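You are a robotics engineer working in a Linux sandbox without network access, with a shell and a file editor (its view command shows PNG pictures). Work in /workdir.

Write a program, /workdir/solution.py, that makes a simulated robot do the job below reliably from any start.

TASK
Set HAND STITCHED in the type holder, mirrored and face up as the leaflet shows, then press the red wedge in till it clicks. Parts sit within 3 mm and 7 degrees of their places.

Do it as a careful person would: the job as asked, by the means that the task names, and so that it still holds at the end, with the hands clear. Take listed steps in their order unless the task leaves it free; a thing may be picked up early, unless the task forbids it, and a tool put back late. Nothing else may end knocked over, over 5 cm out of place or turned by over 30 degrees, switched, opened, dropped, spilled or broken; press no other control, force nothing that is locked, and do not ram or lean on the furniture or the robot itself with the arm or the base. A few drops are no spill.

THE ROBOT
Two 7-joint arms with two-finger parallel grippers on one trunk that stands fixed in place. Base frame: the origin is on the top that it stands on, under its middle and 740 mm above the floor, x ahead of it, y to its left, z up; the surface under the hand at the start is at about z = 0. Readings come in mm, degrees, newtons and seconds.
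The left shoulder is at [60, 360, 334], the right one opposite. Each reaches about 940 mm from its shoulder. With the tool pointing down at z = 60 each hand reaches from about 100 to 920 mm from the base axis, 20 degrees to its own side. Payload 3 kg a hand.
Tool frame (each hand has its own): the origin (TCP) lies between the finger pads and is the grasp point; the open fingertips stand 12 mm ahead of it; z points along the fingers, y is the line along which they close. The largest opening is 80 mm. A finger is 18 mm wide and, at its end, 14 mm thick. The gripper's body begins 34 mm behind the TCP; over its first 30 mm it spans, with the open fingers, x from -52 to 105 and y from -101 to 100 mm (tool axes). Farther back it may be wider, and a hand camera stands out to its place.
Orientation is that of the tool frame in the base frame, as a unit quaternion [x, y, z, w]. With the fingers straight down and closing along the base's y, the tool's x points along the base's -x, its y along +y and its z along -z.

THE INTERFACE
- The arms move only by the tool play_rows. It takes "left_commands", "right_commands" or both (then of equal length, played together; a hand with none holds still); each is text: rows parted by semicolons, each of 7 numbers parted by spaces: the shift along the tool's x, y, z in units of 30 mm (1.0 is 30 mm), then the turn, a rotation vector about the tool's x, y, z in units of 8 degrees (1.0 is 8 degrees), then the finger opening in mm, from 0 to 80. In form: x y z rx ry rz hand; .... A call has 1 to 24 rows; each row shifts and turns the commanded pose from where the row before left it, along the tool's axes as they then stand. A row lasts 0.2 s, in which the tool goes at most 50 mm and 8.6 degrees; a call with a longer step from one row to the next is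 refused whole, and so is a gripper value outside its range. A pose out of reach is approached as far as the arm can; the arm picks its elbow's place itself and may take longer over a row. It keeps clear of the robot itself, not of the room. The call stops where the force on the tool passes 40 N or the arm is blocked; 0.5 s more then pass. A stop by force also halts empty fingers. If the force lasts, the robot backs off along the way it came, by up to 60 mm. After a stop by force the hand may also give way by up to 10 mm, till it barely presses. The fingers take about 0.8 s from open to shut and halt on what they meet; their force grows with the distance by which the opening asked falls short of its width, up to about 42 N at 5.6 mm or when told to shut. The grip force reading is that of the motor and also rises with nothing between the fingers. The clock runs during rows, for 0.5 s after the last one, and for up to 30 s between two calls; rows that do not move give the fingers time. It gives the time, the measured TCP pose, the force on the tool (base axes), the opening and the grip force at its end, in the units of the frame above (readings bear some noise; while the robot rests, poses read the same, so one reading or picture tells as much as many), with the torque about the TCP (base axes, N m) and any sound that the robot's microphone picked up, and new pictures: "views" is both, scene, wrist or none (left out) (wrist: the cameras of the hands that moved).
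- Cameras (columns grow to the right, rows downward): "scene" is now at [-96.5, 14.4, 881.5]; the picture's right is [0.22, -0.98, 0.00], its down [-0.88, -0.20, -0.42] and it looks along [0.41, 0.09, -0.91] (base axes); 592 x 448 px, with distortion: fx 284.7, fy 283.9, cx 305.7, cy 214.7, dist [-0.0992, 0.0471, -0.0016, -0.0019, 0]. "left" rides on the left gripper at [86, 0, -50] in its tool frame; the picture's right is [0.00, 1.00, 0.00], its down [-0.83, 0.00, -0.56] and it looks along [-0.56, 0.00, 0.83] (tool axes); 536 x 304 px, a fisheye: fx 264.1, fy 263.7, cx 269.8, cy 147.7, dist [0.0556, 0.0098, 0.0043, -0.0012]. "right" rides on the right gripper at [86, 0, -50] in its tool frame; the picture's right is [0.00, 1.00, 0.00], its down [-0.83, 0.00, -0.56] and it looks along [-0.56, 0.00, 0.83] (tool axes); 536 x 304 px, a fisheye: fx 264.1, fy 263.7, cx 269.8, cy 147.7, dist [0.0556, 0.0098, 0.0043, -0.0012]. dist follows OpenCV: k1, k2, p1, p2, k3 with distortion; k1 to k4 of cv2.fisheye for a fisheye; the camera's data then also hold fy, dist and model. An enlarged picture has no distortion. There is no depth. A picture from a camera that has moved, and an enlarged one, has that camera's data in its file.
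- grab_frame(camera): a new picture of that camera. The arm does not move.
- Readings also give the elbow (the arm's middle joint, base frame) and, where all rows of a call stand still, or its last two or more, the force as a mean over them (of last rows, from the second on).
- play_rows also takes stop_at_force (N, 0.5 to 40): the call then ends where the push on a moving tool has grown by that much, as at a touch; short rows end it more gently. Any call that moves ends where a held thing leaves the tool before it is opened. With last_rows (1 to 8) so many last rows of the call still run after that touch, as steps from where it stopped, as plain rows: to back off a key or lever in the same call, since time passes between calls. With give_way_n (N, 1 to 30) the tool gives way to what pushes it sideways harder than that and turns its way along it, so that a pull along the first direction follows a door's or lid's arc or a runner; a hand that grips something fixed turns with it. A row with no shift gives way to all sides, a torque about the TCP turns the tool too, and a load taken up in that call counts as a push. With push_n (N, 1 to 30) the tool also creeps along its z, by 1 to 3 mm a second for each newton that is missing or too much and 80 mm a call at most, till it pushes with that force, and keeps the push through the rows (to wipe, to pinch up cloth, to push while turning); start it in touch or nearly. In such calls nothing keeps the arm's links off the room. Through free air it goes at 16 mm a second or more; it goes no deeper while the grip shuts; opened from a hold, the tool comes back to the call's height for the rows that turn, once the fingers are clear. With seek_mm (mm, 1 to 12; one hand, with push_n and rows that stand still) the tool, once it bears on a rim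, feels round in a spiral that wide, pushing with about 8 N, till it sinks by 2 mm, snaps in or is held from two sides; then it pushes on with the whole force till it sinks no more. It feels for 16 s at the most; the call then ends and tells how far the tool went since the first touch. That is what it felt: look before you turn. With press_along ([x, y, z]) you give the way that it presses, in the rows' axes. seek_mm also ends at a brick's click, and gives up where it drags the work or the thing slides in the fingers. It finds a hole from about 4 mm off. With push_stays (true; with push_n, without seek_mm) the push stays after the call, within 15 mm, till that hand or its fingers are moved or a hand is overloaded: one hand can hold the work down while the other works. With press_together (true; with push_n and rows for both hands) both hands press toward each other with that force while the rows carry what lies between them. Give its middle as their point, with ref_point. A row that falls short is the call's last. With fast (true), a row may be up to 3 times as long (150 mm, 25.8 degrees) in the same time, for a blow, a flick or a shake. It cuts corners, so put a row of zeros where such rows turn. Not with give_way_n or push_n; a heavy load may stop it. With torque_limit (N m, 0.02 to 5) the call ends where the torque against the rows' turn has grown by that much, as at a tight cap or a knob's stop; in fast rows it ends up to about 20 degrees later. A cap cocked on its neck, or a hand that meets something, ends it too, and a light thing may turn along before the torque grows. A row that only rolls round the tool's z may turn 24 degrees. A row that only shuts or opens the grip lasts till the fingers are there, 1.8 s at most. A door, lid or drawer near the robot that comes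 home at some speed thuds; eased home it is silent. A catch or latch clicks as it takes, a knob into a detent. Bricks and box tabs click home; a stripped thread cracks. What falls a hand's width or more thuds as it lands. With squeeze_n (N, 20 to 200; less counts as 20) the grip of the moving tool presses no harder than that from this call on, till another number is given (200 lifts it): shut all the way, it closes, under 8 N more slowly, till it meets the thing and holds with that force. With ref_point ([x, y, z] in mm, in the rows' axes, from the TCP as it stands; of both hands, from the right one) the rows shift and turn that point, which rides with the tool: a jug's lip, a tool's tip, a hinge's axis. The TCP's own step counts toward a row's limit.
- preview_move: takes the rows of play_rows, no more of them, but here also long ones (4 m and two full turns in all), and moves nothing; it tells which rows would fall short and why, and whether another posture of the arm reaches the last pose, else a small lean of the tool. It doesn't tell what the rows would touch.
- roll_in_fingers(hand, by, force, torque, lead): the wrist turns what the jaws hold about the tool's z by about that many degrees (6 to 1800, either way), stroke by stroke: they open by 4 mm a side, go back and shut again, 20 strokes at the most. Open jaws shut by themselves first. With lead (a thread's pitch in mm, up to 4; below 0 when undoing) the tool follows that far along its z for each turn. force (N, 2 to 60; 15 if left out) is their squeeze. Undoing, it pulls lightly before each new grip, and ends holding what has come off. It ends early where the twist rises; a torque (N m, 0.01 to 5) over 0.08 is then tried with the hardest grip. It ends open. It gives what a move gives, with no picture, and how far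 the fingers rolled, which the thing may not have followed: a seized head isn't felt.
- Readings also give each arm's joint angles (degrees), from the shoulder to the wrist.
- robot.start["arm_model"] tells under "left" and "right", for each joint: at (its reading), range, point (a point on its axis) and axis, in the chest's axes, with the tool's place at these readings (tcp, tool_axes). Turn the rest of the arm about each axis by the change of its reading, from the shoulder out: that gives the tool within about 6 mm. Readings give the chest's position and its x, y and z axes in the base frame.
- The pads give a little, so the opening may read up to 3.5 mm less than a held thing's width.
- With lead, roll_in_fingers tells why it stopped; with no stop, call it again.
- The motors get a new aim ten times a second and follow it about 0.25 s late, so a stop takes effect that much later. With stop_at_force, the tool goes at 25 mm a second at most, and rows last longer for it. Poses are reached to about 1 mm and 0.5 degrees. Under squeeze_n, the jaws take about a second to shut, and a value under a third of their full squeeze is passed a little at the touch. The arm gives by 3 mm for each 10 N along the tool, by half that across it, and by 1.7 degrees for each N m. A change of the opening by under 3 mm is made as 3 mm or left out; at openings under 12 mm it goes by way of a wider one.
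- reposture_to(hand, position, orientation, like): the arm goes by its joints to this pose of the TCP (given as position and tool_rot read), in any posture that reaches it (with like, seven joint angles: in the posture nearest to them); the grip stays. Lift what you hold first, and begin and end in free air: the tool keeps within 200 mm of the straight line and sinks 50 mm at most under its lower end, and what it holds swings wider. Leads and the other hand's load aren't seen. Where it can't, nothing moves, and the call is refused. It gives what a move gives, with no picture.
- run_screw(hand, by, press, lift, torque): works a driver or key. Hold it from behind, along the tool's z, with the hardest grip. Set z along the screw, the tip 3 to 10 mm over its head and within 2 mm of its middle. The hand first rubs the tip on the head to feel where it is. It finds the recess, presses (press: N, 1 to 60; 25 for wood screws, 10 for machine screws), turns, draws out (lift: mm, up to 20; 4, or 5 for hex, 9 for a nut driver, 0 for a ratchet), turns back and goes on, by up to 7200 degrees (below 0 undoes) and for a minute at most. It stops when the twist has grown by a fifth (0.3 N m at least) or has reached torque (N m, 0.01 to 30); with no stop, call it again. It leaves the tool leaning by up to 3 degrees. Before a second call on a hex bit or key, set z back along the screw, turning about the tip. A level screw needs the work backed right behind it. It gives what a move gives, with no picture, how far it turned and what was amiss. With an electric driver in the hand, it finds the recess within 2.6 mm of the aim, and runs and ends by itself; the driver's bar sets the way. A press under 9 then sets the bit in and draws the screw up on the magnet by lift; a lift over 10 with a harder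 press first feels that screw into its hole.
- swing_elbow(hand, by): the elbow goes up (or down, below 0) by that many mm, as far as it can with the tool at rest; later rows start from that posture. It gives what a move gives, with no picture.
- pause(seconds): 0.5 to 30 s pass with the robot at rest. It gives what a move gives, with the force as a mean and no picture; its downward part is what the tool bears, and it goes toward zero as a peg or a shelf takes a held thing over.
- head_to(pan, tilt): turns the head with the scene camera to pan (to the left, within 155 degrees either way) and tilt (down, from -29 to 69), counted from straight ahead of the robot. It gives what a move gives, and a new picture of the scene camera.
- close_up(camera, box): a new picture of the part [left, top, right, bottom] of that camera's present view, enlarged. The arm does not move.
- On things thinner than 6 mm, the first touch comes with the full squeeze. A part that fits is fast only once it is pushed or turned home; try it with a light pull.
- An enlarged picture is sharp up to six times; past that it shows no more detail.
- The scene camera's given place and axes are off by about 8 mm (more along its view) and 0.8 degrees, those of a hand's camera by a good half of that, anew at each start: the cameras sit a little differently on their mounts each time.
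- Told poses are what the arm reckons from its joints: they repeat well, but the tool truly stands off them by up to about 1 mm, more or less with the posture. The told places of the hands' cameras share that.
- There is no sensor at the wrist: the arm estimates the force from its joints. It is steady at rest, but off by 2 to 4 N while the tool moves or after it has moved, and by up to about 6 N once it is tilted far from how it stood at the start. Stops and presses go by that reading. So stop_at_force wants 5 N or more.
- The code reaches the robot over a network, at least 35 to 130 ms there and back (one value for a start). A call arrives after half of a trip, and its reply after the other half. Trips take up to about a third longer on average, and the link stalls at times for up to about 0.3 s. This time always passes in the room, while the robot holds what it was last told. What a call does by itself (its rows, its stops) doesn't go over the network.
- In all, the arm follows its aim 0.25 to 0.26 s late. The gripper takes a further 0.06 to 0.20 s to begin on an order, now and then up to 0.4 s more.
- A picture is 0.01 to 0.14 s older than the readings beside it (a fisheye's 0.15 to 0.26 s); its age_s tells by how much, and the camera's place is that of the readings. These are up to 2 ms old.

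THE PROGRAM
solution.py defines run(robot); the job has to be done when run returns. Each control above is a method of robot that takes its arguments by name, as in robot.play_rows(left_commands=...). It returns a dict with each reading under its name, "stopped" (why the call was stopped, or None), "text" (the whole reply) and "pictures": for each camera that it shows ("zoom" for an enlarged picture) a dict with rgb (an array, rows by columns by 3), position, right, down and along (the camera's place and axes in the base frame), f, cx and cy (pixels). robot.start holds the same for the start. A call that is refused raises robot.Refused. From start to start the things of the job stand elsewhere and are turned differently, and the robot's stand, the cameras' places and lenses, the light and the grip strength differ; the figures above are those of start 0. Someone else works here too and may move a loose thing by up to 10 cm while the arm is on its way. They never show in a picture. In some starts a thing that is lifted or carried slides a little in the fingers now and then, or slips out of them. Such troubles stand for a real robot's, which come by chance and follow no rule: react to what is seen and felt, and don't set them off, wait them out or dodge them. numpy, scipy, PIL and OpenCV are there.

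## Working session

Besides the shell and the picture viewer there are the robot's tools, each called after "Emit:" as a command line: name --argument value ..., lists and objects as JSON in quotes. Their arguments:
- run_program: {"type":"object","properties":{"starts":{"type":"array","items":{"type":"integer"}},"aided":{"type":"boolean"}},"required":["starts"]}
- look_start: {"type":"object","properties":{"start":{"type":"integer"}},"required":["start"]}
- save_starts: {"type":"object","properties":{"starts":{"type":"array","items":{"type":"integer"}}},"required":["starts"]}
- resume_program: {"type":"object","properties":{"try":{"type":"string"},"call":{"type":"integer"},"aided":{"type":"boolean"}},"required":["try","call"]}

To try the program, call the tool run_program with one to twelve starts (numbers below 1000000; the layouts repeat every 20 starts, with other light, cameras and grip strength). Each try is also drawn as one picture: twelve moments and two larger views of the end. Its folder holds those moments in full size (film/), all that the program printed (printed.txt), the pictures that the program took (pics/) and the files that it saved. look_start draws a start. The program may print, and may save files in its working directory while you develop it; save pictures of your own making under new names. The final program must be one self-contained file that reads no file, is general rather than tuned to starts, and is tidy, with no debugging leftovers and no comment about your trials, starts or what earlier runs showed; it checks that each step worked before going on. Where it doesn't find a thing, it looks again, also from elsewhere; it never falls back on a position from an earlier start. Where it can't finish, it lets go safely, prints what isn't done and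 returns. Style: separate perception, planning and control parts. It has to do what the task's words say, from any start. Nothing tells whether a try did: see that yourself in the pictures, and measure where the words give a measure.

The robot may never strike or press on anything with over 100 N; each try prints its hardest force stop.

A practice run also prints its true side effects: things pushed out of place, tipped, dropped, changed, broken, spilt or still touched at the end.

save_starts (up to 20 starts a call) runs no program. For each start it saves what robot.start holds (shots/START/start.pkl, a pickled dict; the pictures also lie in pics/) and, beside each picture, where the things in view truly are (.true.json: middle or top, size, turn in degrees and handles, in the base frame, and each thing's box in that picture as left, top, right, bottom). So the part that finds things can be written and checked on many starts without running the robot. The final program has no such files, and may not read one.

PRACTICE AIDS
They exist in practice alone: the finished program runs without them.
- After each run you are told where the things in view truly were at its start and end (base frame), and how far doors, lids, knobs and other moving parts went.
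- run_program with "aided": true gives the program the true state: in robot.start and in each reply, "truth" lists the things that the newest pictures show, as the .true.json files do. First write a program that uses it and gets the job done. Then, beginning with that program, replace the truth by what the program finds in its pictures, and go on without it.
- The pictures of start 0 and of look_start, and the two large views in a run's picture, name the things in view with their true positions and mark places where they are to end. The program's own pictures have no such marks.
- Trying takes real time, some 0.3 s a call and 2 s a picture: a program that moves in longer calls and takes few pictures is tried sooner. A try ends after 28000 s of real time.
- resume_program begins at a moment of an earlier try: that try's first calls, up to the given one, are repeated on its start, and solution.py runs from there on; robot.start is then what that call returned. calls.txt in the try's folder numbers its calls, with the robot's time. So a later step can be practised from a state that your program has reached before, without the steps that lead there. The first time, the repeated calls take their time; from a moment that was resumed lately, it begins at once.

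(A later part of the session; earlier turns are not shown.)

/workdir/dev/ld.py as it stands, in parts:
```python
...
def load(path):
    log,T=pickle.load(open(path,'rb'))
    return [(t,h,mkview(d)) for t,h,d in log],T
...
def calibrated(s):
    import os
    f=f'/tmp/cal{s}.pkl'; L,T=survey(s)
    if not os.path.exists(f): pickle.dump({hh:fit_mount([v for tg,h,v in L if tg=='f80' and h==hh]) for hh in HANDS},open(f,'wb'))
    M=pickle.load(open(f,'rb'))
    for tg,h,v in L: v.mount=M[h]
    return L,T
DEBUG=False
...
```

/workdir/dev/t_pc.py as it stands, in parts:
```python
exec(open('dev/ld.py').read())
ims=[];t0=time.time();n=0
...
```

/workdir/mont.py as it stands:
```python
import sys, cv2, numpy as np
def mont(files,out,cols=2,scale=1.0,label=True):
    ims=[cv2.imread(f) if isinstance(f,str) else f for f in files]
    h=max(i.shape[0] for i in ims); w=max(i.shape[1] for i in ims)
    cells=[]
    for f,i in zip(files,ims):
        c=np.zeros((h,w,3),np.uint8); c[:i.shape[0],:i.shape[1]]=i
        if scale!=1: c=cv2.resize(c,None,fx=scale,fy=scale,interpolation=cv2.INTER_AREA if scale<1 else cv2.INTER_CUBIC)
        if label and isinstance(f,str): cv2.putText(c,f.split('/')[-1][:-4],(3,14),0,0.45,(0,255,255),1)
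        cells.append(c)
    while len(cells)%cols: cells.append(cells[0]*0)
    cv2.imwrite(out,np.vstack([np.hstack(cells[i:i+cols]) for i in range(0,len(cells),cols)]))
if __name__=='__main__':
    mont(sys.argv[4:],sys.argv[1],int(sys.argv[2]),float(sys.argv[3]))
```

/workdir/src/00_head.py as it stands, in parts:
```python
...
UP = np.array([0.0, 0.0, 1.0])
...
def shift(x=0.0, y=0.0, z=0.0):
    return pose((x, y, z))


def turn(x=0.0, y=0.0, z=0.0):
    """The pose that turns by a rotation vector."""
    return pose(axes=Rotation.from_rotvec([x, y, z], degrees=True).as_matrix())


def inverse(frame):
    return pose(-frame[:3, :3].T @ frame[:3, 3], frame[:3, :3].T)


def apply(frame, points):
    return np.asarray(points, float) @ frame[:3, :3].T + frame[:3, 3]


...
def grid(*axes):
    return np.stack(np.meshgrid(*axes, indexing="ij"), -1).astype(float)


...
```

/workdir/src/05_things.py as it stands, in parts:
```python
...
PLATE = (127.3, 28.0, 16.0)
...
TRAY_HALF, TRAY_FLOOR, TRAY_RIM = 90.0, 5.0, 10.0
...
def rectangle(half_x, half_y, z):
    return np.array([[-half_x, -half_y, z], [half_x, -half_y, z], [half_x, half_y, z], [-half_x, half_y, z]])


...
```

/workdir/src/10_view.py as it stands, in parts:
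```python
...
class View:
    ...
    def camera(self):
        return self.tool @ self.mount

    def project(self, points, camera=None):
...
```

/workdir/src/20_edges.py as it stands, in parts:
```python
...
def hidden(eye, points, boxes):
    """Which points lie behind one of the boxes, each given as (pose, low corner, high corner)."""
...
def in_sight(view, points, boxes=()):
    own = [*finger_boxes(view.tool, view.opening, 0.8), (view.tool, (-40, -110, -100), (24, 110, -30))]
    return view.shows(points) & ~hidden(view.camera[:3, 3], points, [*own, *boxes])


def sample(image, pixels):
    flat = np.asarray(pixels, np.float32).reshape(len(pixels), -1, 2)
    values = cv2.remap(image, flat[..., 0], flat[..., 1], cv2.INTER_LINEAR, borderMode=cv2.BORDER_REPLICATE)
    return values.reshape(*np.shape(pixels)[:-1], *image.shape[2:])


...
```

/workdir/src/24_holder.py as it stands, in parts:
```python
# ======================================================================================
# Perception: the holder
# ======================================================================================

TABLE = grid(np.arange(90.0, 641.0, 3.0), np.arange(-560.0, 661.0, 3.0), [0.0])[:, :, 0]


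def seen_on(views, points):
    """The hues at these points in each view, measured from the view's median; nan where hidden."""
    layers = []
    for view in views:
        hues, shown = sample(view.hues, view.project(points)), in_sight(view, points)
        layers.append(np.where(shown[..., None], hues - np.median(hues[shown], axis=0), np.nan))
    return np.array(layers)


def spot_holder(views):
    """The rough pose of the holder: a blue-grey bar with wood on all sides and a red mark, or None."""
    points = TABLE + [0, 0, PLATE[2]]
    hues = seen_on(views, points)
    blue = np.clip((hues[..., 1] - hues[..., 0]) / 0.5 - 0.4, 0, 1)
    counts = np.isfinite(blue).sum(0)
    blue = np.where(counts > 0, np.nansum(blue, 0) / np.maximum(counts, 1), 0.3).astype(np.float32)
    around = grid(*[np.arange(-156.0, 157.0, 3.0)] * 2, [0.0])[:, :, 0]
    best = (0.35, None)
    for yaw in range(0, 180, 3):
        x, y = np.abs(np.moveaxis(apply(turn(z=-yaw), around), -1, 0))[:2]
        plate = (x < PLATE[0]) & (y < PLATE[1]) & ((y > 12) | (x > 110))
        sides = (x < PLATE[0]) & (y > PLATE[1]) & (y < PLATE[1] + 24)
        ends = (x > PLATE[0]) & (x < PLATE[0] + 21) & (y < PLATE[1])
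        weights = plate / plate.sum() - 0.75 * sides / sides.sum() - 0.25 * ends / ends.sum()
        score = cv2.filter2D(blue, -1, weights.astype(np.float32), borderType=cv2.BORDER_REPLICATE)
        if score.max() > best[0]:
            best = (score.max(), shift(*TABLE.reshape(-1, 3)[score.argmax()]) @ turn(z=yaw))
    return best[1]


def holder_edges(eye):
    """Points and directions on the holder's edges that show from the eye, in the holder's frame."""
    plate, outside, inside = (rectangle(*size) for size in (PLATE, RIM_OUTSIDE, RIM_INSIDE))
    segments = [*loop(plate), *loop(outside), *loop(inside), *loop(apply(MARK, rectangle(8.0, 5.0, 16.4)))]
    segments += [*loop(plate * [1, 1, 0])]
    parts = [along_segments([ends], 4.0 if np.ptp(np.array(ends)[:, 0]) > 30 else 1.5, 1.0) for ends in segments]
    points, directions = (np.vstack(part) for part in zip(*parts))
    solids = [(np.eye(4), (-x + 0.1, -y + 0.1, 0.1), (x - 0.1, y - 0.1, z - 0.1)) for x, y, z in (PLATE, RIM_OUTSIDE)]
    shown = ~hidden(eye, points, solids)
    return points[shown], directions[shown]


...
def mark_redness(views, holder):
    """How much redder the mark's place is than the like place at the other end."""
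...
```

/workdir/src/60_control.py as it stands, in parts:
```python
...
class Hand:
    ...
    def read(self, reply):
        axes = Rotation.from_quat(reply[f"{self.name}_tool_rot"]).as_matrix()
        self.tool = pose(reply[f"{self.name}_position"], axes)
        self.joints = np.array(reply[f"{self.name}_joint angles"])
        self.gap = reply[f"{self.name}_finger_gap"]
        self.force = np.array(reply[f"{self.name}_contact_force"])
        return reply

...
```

```bash
cd /workdir && cat > /tmp/a.py <<'E'
exec(open('dev/ld.py').read())
L,T=load('runs/014_start0/log.pkl'); ims=[]
for (tg,h,v),F in zip(L,T):
    a=np.arange(-150,150,.5); z=np.arange(-230,30,.5)
    P=grid(a,[0],z)[:,0].transpose(1,0,2) if tg=='side' else grid([0],a,z)[0].transpose(1,0,2)
    i=np.ascontiguousarray(sample(v.rgb,v.project(apply(F,P)))[...,::-1])
    for k in range(0,600,40): i[::4,k+20]=(0,0,255); cv2.putText(i,str(int(a[k+20])),(k+5,515),0,.35,(0,255,255))
    for k in range(20,520,40): i[k,::4]=(0,0,255); cv2.putText(i,str(int(z[k])),(0,k),0,.35,(0,255,255))
    ims.append(i); print(apply(inverse(F),v.camera[:3,3]))
mont(ims,'m0.png',2,1.25)
E
python3 /tmp/a.py
```

```text
[ 21.17 362.26 -53.39]
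[ 192.09  -24.04 -310.88]
```

View /workdir/m0.png

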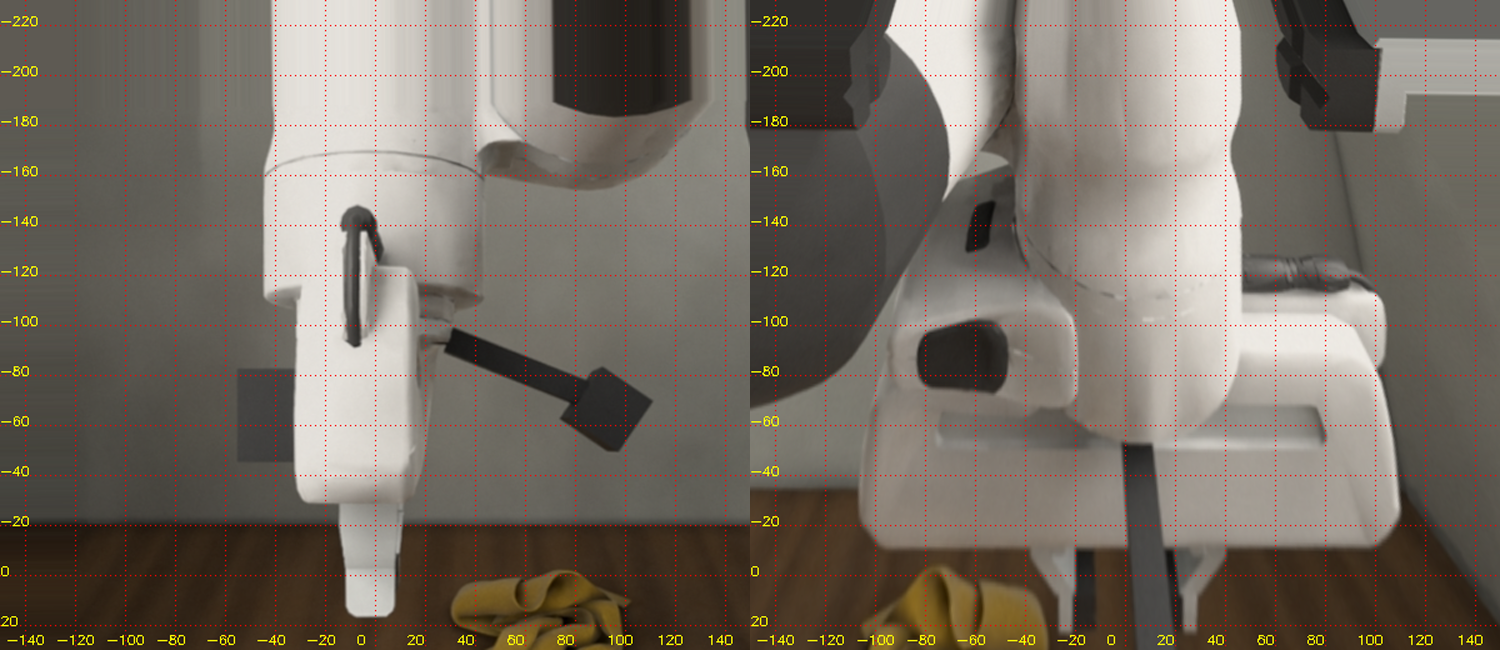

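```bash
cd /workdir
python3 - <<'E'
s=open('/workdir/src/24_holder.py').read()
a=s.index('TABLE = '); b=s.index('def holder_edges')
head='''# ======================================================================================
# Perception: the table, the trays and the holder
# ======================================================================================

CELL = 3.0
TABLE = grid(np.arange(90.0, 661.0, CELL), np.arange(-560.0, 701.0, CELL), [0.0])[:, :, 0]


def table_hues(views, level):
    """The hues over the table in each view, counted from the view's median; nan where hidden."""
    points, layers = TABLE + UP * level, []
    for view in views:
        hues, shown = sample(view.hues, view.project(points)), in_sight(view, points)
        layers.append(np.where(shown[..., None], hues - np.median(hues[shown], axis=0), np.nan))
    return np.array(layers)


def blend(layers, unseen):
    counts = np.isfinite(layers).sum(0)
    return np.where(counts > 0, np.nansum(layers, 0) / np.maximum(counts, 1), unseen).astype(np.float32)


def contrast(values, inside, outside):
    weights = inside / inside.sum() - outside / outside.sum()
    return cv2.filter2D(values, -1, weights.astype(np.float32), borderType=cv2.BORDER_REPLICATE)


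def turned_cells(yaw):
    steps = np.arange(-52, 53) * CELL
    return np.moveaxis(apply(turn(z=-yaw), grid(steps, steps, [0.0])[:, :, 0]), -1, 0)[:2]


def spot_trays(views):
    """The poses of up to two trays: squares that are paler than the wood on all four sides."""
    hues = table_hues(views, TRAY_RIM)
    pale = blend(np.clip(0.3 * hues[..., 2] - hues[..., 0], -0.2, 0.3), 0.0)
    yaws, scores = np.arange(0, 90, 2.5), []
    for yaw in yaws:
        x, y = turned_cells(yaw)
        sides = []
        for out, along in ((x, y), (-x, y), (y, x), (-y, x)):
            band = (np.abs(along) < TRAY_HALF - 5) & (np.abs(out - TRAY_HALF) < 14)
            sides.append(contrast(pale, band & (out < TRAY_HALF), band & (out > TRAY_HALF)))
        scores.append(0.7 * np.min(sides, 0) + 0.3 * np.mean(sides, 0))
    scores, trays = np.array(scores), []
    while len(trays) < 2 and scores.max() > 0.05:
        yaw, *cell = np.unravel_index(scores.argmax(), scores.shape)
        trays.append(shift(*TABLE[tuple(cell)]) @ turn(z=yaws[yaw]))
        if DEBUG: print('tray',round(float(scores.max()),3),end=' ')
        scores[:, np.linalg.norm(TABLE - trays[-1][:3, 3], axis=2) < 1.9 * TRAY_HALF] = 0
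    if DEBUG: print('next',round(float(scores.max()),3),end=' ')
    return trays


def spot_holder(views):
    """The rough pose of the holder: a blue-grey bar with wood on all sides and a red mark, or None."""
    hues = table_hues(views, PLATE[2])
    blue = blend(np.clip((hues[..., 1] - hues[..., 0]) / 0.5 - 0.4, 0, 1), 0.3)
    best, holder = 0.35, None
    for yaw in range(0, 180, 3):
        x, y = np.abs(turned_cells(yaw))
        plate = (x < PLATE[0]) & (y < PLATE[1])
        score = contrast(blue, plate & ((y > 12) | (x > 110)), (x < PLATE[0] + 24) & (y < PLATE[1] + 24) & ~plate)
        if score.max() > best:
            best, holder = score.max(), shift(*TABLE.reshape(-1, 3)[score.argmax()]) @ turn(z=yaw)
    if holder is None:
        return None
    redness = mark_redness(views, holder)
    return None if abs(redness) < 0.15 else holder @ turn(z=180 * (redness < 0))


def within(frame, points, half_x, half_y):
    local = np.abs(apply(inverse(frame), points))
    return (local[..., 0] < half_x) & (local[..., 1] < half_y)


def clutter_heights(views, holder, trays):
    """A guess at the height of whatever else covers the table, cell by cell.

    What stands beyond the work is the leaflet, which leans back. What is yellow is limp and low.
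    """
    hues = table_hues(views, 0.0)
    work = within(holder, TABLE, PLATE[0] + 12, PLATE[1] + 12)
    for tray in trays:
        work |= within(tray, TABLE, TRAY_HALF + 6, TRAY_HALF + 6)

    def in_all_views(test):
        mask = (test | np.isnan(hues[..., 0])).all(0) & np.isfinite(hues[..., 0]).any(0) & ~work
        mask = cv2.morphologyEx(mask.astype(np.uint8), cv2.MORPH_CLOSE, np.ones((3, 3)))
        return cv2.morphologyEx(mask, cv2.MORPH_OPEN, np.ones((9, 9))) > 0

    heights = 50.0 * in_all_views(hues[..., 1] < -0.35)
    labels, count = ndimage.label(in_all_views(hues[..., 1] - hues[..., 0] > 0.25))
    for label in range(1, count + 1):
        patch = labels == label
        if np.median(TABLE[patch][:, 0]) > 500.0:
            behind = CELL * np.cumsum(np.maximum.accumulate(patch, axis=0), axis=0)
            heights = np.maximum(heights, np.minimum(1.6 * behind, 280.0))
        else:
            inward = CELL * ndimage.distance_transform_edt(patch)
            heights = np.maximum(heights, patch * np.clip(55.0 + inward, 72.0, 105.0))
    return heights.astype(np.float32)


'''
open('/workdir/src/24_holder.py','w').write(head+s[b:])
E
cat > dev/t_tab.py <<'E'
exec(open('dev/ld.py').read()); DEBUG=True
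ims=[];t0=time.time()
for s in range(20,40):
    L,T=calibrated(s); W=[v for tg,h,v in L if tg in('wide','mid')]
    F=spot_holder(W); trays=spot_trays(W); Hh=clutter_heights(W,F,trays); print(s)
    A=np.array([np.where(in_sight(v,TABLE)[...,None],sample(v.rgb,v.project(TABLE)),np.nan) for v in W]); i=np.ascontiguousarray(blend(A,0).astype(np.uint8)[...,::-1])
    px=lambda P:np.int32(((P-TABLE[0,0])/CELL)[:,1::-1])
    cv2.polylines(i,[px(apply(t,rectangle(90,90,0))) for t in trays]+[px(apply(F,rectangle(*PLATE)))],True,(0,255,0))
    for lev,c in ((1,(0,0,255)),(90,(255,0,255))): cv2.drawContours(i,cv2.findContours((Hh>lev).astype(np.uint8),cv2.RETR_LIST,1)[0],-1,c)
    ims.append(i[::-1,::-1].copy())
print(time.time()-t0); mont(ims,'m0.png',4,.95)
E
python3 dev/t_tab.py
```

```text
tray 0.135 tray 0.093 next 0.055 20
tray 0.12 tray 0.081 next 0.04 21
tray 0.155 tray 0.075 next 0.043 22
tray 0.136 tray 0.109 next 0.073 23
tray 0.123 tray 0.087 next 0.054 24
tray 0.132 tray 0.108 next 0.057 25
tray 0.141 tray 0.084 next 0.053 26
tray 0.201 tray 0.158 next 0.058 27
tray 0.145 tray 0.095 next 0.048 28
tray 0.154 tray 0.083 next 0.05 29
tray 0.182 tray 0.138 next 0.062 30
tray 0.181 tray 0.125 next 0.059 31
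tray 0.144 tray 0.124 next 0.046 32
tray 0.121 tray 0.112 next 0.042 33
tray 0.161 tray 0.077 next 0.048 34
tray 0.181 tray 0.14 next 0.05 35
tray 0.115 tray 0.074 next 0.07 36
tray 0.172 tray 0.113 next 0.081 37
tray 0.161 tray 0.097 next 0.068 38
tray 0.134 tray 0.085 next 0.081 39
41.920358419418335
```

View /workdir/m0.png

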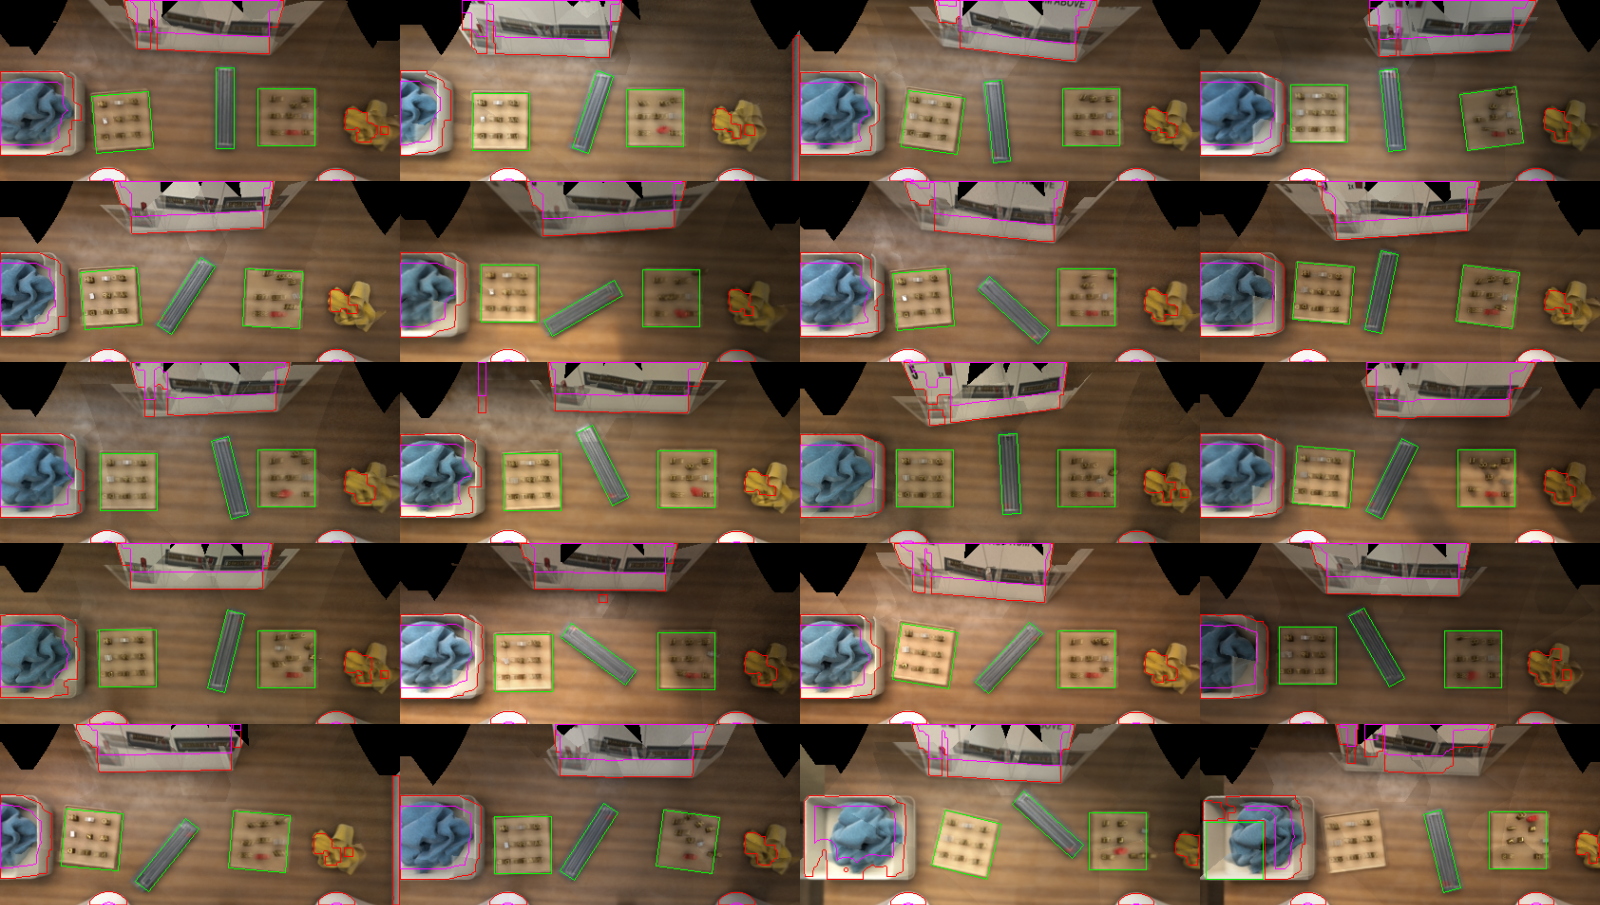

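```bash
cd /workdir && ls . src dev runs && cat src/00_head.py src/05_things.py src/10_view.py
```

```text
.:
dev
list.txt
m0.png
m1.png
m2.png
m3.png
mont.py
pics
runs
shots
solution.py
src
start0
tools_list.py
v.png
v2.png

dev:
base.py
e1.py
e2.py
e3.py
e4.py
e5.py
e6.py
e7.py
e8.py
e9.py
fit1.py
ld.py
t_cal.py
t_dims.py
t_fing.py
t_fing2.py
t_hold.py
t_ik.py
t_pc.py
t_tab.py
t_wall.py
util.py

runs:
002_start1
003_start0
004_start0
005_start0
006_start0
007_start0
008_start1
008_start12
008_start16
008_start17
008_start18
008_start29
009_start0
010_start0
011_start20
011_start21
011_start22
011_start23
011_start24
011_start25
011_start26
011_start27
011_start28
011_start29
012_start30
012_start31
012_start32
012_start33
012_start34
012_start35
012_start36
012_start37
012_start38
012_start39
013_start40
013_start48
013_start52
014_start0

src:
00_head.py
05_things.py
10_view.py
20_edges.py
22_fingers.py
24_holder.py
28_pieces.py
40_arm.py
60_control.py
"""Sets HAND STITCHED in the type holder, mirrored and face up, and locks it with the wedge.

The file has five parts: geometry and object models, perception, planning, control and the job.
Lengths are in mm, angles in degrees and forces in newtons. A pose is a 4 x 4 matrix.
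"""
import copy
from dataclasses import dataclass, field
from functools import cached_property, lru_cache

import cv2
import numpy as np
from scipy import ndimage
from scipy.optimize import least_squares
from scipy.spatial.transform import Rotation

# ======================================================================================
# Geometry
# ======================================================================================

HANDS = ("left", "right")
UP = np.array([0.0, 0.0, 1.0])


def pose(position=(0, 0, 0), axes=None):
    result = np.eye(4)
    result[:3, 3] = position
    if axes is not None:
        result[:3, :3] = axes
    return result


def shift(x=0.0, y=0.0, z=0.0):
    return pose((x, y, z))


def turn(x=0.0, y=0.0, z=0.0):
    """The pose that turns by a rotation vector."""
    return pose(axes=Rotation.from_rotvec([x, y, z], degrees=True).as_matrix())


def inverse(frame):
    return pose(-frame[:3, :3].T @ frame[:3, 3], frame[:3, :3].T)


def apply(frame, points):
    return np.asarray(points, float) @ frame[:3, :3].T + frame[:3, 3]


def nudged(frame, step):
    """The frame moved along and about its own axes by six numbers."""
    return frame @ shift(*step[:3]) @ turn(*step[3:])


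def difference(first, second):
    """The six numbers that nudge the first frame into the second."""
    between = inverse(first) @ second
    spin = Rotation.from_matrix(between[:3, :3]).as_rotvec(degrees=True)
    return np.concatenate([between[:3, 3], spin])


def at_height(frame, z):
    return shift(z=z - frame[2, 3]) @ frame


def wrap(angle, middle=0.0):
    return (angle - middle + 180.0) % 360.0 - 180.0 + middle


def heading(frame):
    """The turn about the vertical, read from the y axis, which stays level in a leaning tool."""
    return float(np.degrees(np.arctan2(-frame[0, 1], frame[1, 1])))


def tool_pose(position, yaw, lean=0.0):
    """A tool that points down; a positive lean lifts the camera's side and steepens its view."""
    return shift(*position) @ turn(z=yaw) @ turn(y=180.0 + lean)


def grid(*axes):
    return np.stack(np.meshgrid(*axes, indexing="ij"), -1).astype(float)


def unit(vectors):
    return vectors / np.maximum(np.linalg.norm(vectors, axis=-1, keepdims=True), 1e-9)


# ======================================================================================
# Models of the things
# ======================================================================================

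SPACER, WEDGE, UNREAD = "_", "#", "?"
LINE = "_HAND_STITCHED_"[::-1] + WEDGE  # as set from the holder's plain end to its marked end

# The holder's parts as half length, half width and top; its x axis points to the marked end.
PLATE = (127.3, 28.0, 16.0)
RIM_OUTSIDE = (113.4, 14.35, 25.0)
RIM_INSIDE = (108.4, 9.45, 25.0)
SLOT = (107.0, 8.2, 16.0)
MARK = shift(99.0, -21.0)
TRAY_HALF, TRAY_FLOOR, TRAY_RIM = 90.0, 5.0, 10.0
RELIEF = 1.5


def along_segments(segments, spacing, inset=0.0):
    """Points at about that spacing on each segment, with the segment's direction."""
    points, directions = [], []
    for first, last in np.asarray(segments, float):
        length = np.linalg.norm(last - first)
        count = max(1, round((length - 2 * inset) / spacing))
        steps = inset + (np.arange(count) + 0.5) * (length - 2 * inset) / count
        points.append(first + np.outer(steps / length, last - first))
        directions.append(np.tile((last - first) / length, (count, 1)))
    return np.vstack(points), np.vstack(directions)


def loop(corners):
    return list(zip(corners, np.roll(corners, -1, axis=0)))


def rectangle(half_x, half_y, z):
    return np.array([[-half_x, -half_y, z], [half_x, -half_y, z], [half_x, half_y, z], [-half_x, half_y, z]])


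def arc(x, y, half_x, half_y, first, last):
    angles = np.radians(np.linspace(first, last, 13))
    return list(zip(x + half_x * np.cos(angles), y + half_y * np.sin(angles)))


# The middle lines of the letters' strokes, as they print.
STROKES = {
    "A": [[(-4.5, -6), (-0.4, 6), (0.4, 6), (4.5, -6)], [(-3, -2.3), (3, -2.3)]],
    "C": [arc(0, 0, 4.3, 5.1, 35, 325)],
    "D": [[(0, -5), (-4.1, -5), (-4.1, 5), *arc(-0.3, 0, 4.4, 5, 90, -90)]],
    "E": [[(3.8, 5), (-3.8, 5), (-3.8, -5), (4, -5)], [(-3.8, 0), (3.3, 0)]],
    "H": [[(-3.9, -6), (-3.9, 6)], [(3.9, -6), (3.9, 6)], [(-3.9, 0), (3.9, 0)]],
    "I": [[(0, -6), (0, 6)]],
    "L": [[(-3.4, 6), (-3.4, -5), (3.8, -5)]],
    "N": [[(-4, -6), (-4, 6), (-3.4, 6), (3.4, -6), (4, -6), (4, 6)]],
    "P": [[(-3.7, -6), (-3.7, 5), *arc(0.6, 2.1, 3.1, 2.9, 90, -90), (-3.7, -0.8)]],
    "S": [[*arc(0, 2.6, 3.6, 2.5, 15, 260), *arc(0.1, -2.5, 3.9, 2.6, 80, -168)]],
    "T": [[(-4.4, 5), (4.4, 5)], [(0, 5), (0, -6)]],
}


@dataclass(frozen=True)
class Shape:
    """A block with a tapered foot. Its origin is its middle; z points to its face."""

    metal: str
    size: tuple
    foot: tuple = (2.0, 0.8)  # the taper's height and inset
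    knob: tuple = (0.0, 0.0)  # height and radius

    @property
    def half(self):
        return np.array(self.size) / 2

    @cached_property
    def rings(self):
        """The corners at the face, at the top of the taper and at the sole."""
        (x, y, z), (height, inset) = self.half, self.foot
        return rectangle(x, y, z), rectangle(x, y, height - z), rectangle(x - inset, y - inset, -z)

    @cached_property
    def parts(self):
        """The corners of each convex part."""
        height, radius = self.knob
        knob = [[(x, y, self.half[2] + rise) for x, y in arc(0, 0, reach, reach, 0, 360)]
                for rise, reach in ((0, radius), (height - 1.5, radius), (height, radius - 1.5))]
        return [np.vstack(self.rings)] + [np.vstack(knob)] * (height > 0)

    @cached_property
    def corners(self):
        return np.vstack(self.parts)

    @cached_property
    def edges(self):
        """Points on the block's edges, their directions, and the normals of the two faces beside each."""
        face, waist, sole = self.rings
        sides = np.array([[0, -1, 0], [1, 0, 0], [0, 1, 0], [-1, 0, 0]])
        slopes = unit(sides - UP * self.foot[1] / self.foot[0])
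        ends = [*loop(face), *loop(waist), *loop(sole), *zip(face, waist), *zip(waist, sole)]
        faces = [*zip(sides, [UP] * 4), *zip(sides, slopes), *zip(slopes, [-UP] * 4),
                 *zip(sides, np.roll(sides, 1, 0)), *zip(slopes, np.roll(slopes, 1, 0))]
        parts = [along_segments([pair], 1.2, 0.5) for pair in ends]
        normals = np.repeat(faces, [len(points) for points, _ in parts], axis=0)
        return *(np.vstack(part) for part in zip(*parts)), normals


SHAPES = {letter: Shape("brass", (9 if letter == "I" else 14, 16, 21.5)) for letter in (*STROKES, UNREAD)}
SHAPES[SPACER] = Shape("steel", (11, 16, 20))
SHAPES[WEDGE] = Shape("red", (16, 16, 22), (4.0, 2.2), (6.0, 6.8))
SYMMETRY = {"H": 2, "I": 2, "N": 2, SPACER: 2, WEDGE: 4}  # equal turns about the piece's z


@dataclass(eq=False)
class Piece:
    kind: str
    pose: np.ndarray
    match: float = 1.0

    @property
    def shape(self):
        return SHAPES[self.kind]

    @property
    def place(self):
        return self.pose[:3, 3]

    @property
    def upright(self):
        return self.pose[2, 2] > 0.9

    @property
    def corners(self):
        return apply(self.pose, self.shape.corners)

    @property
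    def box(self):
        return self.pose, self.shape.corners.min(0), self.shape.corners.max(0)

    def resting(self, level):
        """The piece raised or lowered so that it rests on that level."""
        return Piece(self.kind, shift(z=level - self.corners[:, 2].min()) @ self.pose, self.match)


# ======================================================================================
# Perception: cameras
# ======================================================================================

CAMERA_AXES = unit(np.array([[0.0, 1.0, 0.0], [-0.827, 0.0, -0.562], [-0.562, 0.0, 0.827]])).T
NOMINAL_MOUNT = pose((86.0, 0.0, -50.0), CAMERA_AXES)


class View:
    """One picture of a hand's camera, with the tool's pose and opening when it was taken."""

    def __init__(self, picture, tool, opening, mount=NOMINAL_MOUNT):
        self.rgb = np.asarray(picture["rgb"])
        self.focal = np.array([picture["f"], picture.get("fy", picture["f"])], float)
        self.centre = np.array([picture["cx"], picture["cy"]], float)
        self.bend = np.asarray(picture["dist"]) if picture.get("model") == "fisheye" else None
        self.tool, self.opening, self.mount = tool, opening, mount
        self.size = np.array(self.rgb.shape[1::-1])

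    def placed(self, tool, mount):
        """The same picture, as taken from another pose."""
        twin = copy.copy(self)
        twin.tool, twin.mount = tool, mount
        return twin

    @cached_property
    def tones(self):
        """The picture with its exposure levelled and its shadows lifted."""
        rgb = self.rgb.astype(np.float32)
        return np.sqrt((rgb + 4.0) / np.float32(np.percentile(rgb[::4, ::4], 80) + 4.0))

    @cached_property
    def hues(self):
        """Per pixel: the logs of red over green, of blue over green, and of the brightness."""
        logs = np.log(cv2.GaussianBlur(self.rgb.astype(np.float32), (0, 0), 0.8) + 6.0)
        return np.dstack([logs[..., 0] - logs[..., 1], logs[..., 2] - logs[..., 1], logs[..., 1]])

    @cached_property
    def grain(self):
        """The direction of the edge at each pixel, as a doubled angle that is short on weak edges."""
        smooth = cv2.GaussianBlur(self.tones, (0, 0), 1.2)
        across, down = (cv2.Sobel(smooth, cv2.CV_32F, *order, scale=0.125) for order in ((1, 0), (0, 1)))
        xx, xy, yy = (across**2).sum(2), (across * down).sum(2), (down**2).sum(2)
        return np.dstack([yy - xx, -2 * xy]) / (xx + yy + np.float32(0.02**2))[..., None]

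    @property
    def camera(self):
        return self.tool @ self.mount

    def project(self, points, camera=None):
        local = apply(inverse(self.camera if camera is None else camera), points)
        flat = local[..., :2] / np.maximum(local[..., 2:], 1e-3)
        if self.bend is not None:
            radius = np.linalg.norm(flat, axis=-1, keepdims=True) + 1e-12
            angle = np.arctan(radius)
            flat = flat * angle * np.polyval([*self.bend[::-1], 1.0], angle**2) / radius
        return flat * self.focal + self.centre

    def shows(self, points):
        pixels = self.project(points)
        return ((pixels > 4) & (pixels < self.size - 5)).all(-1)

    def scale(self, points):
        """Pixels per mm at these points."""
        return self.focal[0] / np.maximum(apply(inverse(self.camera), points)[..., 2], 1.0)

    def on_level(self, pixels, z):
        """Where the rays through these pixels meet the level plane at height z."""
        flat = (np.asarray(pixels, float) - self.centre) / self.focal
        if self.bend is not None:
            radius = np.linalg.norm(flat, axis=-1, keepdims=True) + 1e-12
            angle = radius
            for _ in range(8):
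                angle = radius / np.polyval([*self.bend[::-1], 1.0], angle**2)
            flat = flat * np.tan(angle) / radius
        rays = np.concatenate([flat, np.ones_like(flat[..., :1])], -1) @ self.camera[:3, :3].T
        eye = self.camera[:3, 3]
        return eye + rays * (z - eye[2]) / np.minimum(rays[..., 2:], -1e-3)
```

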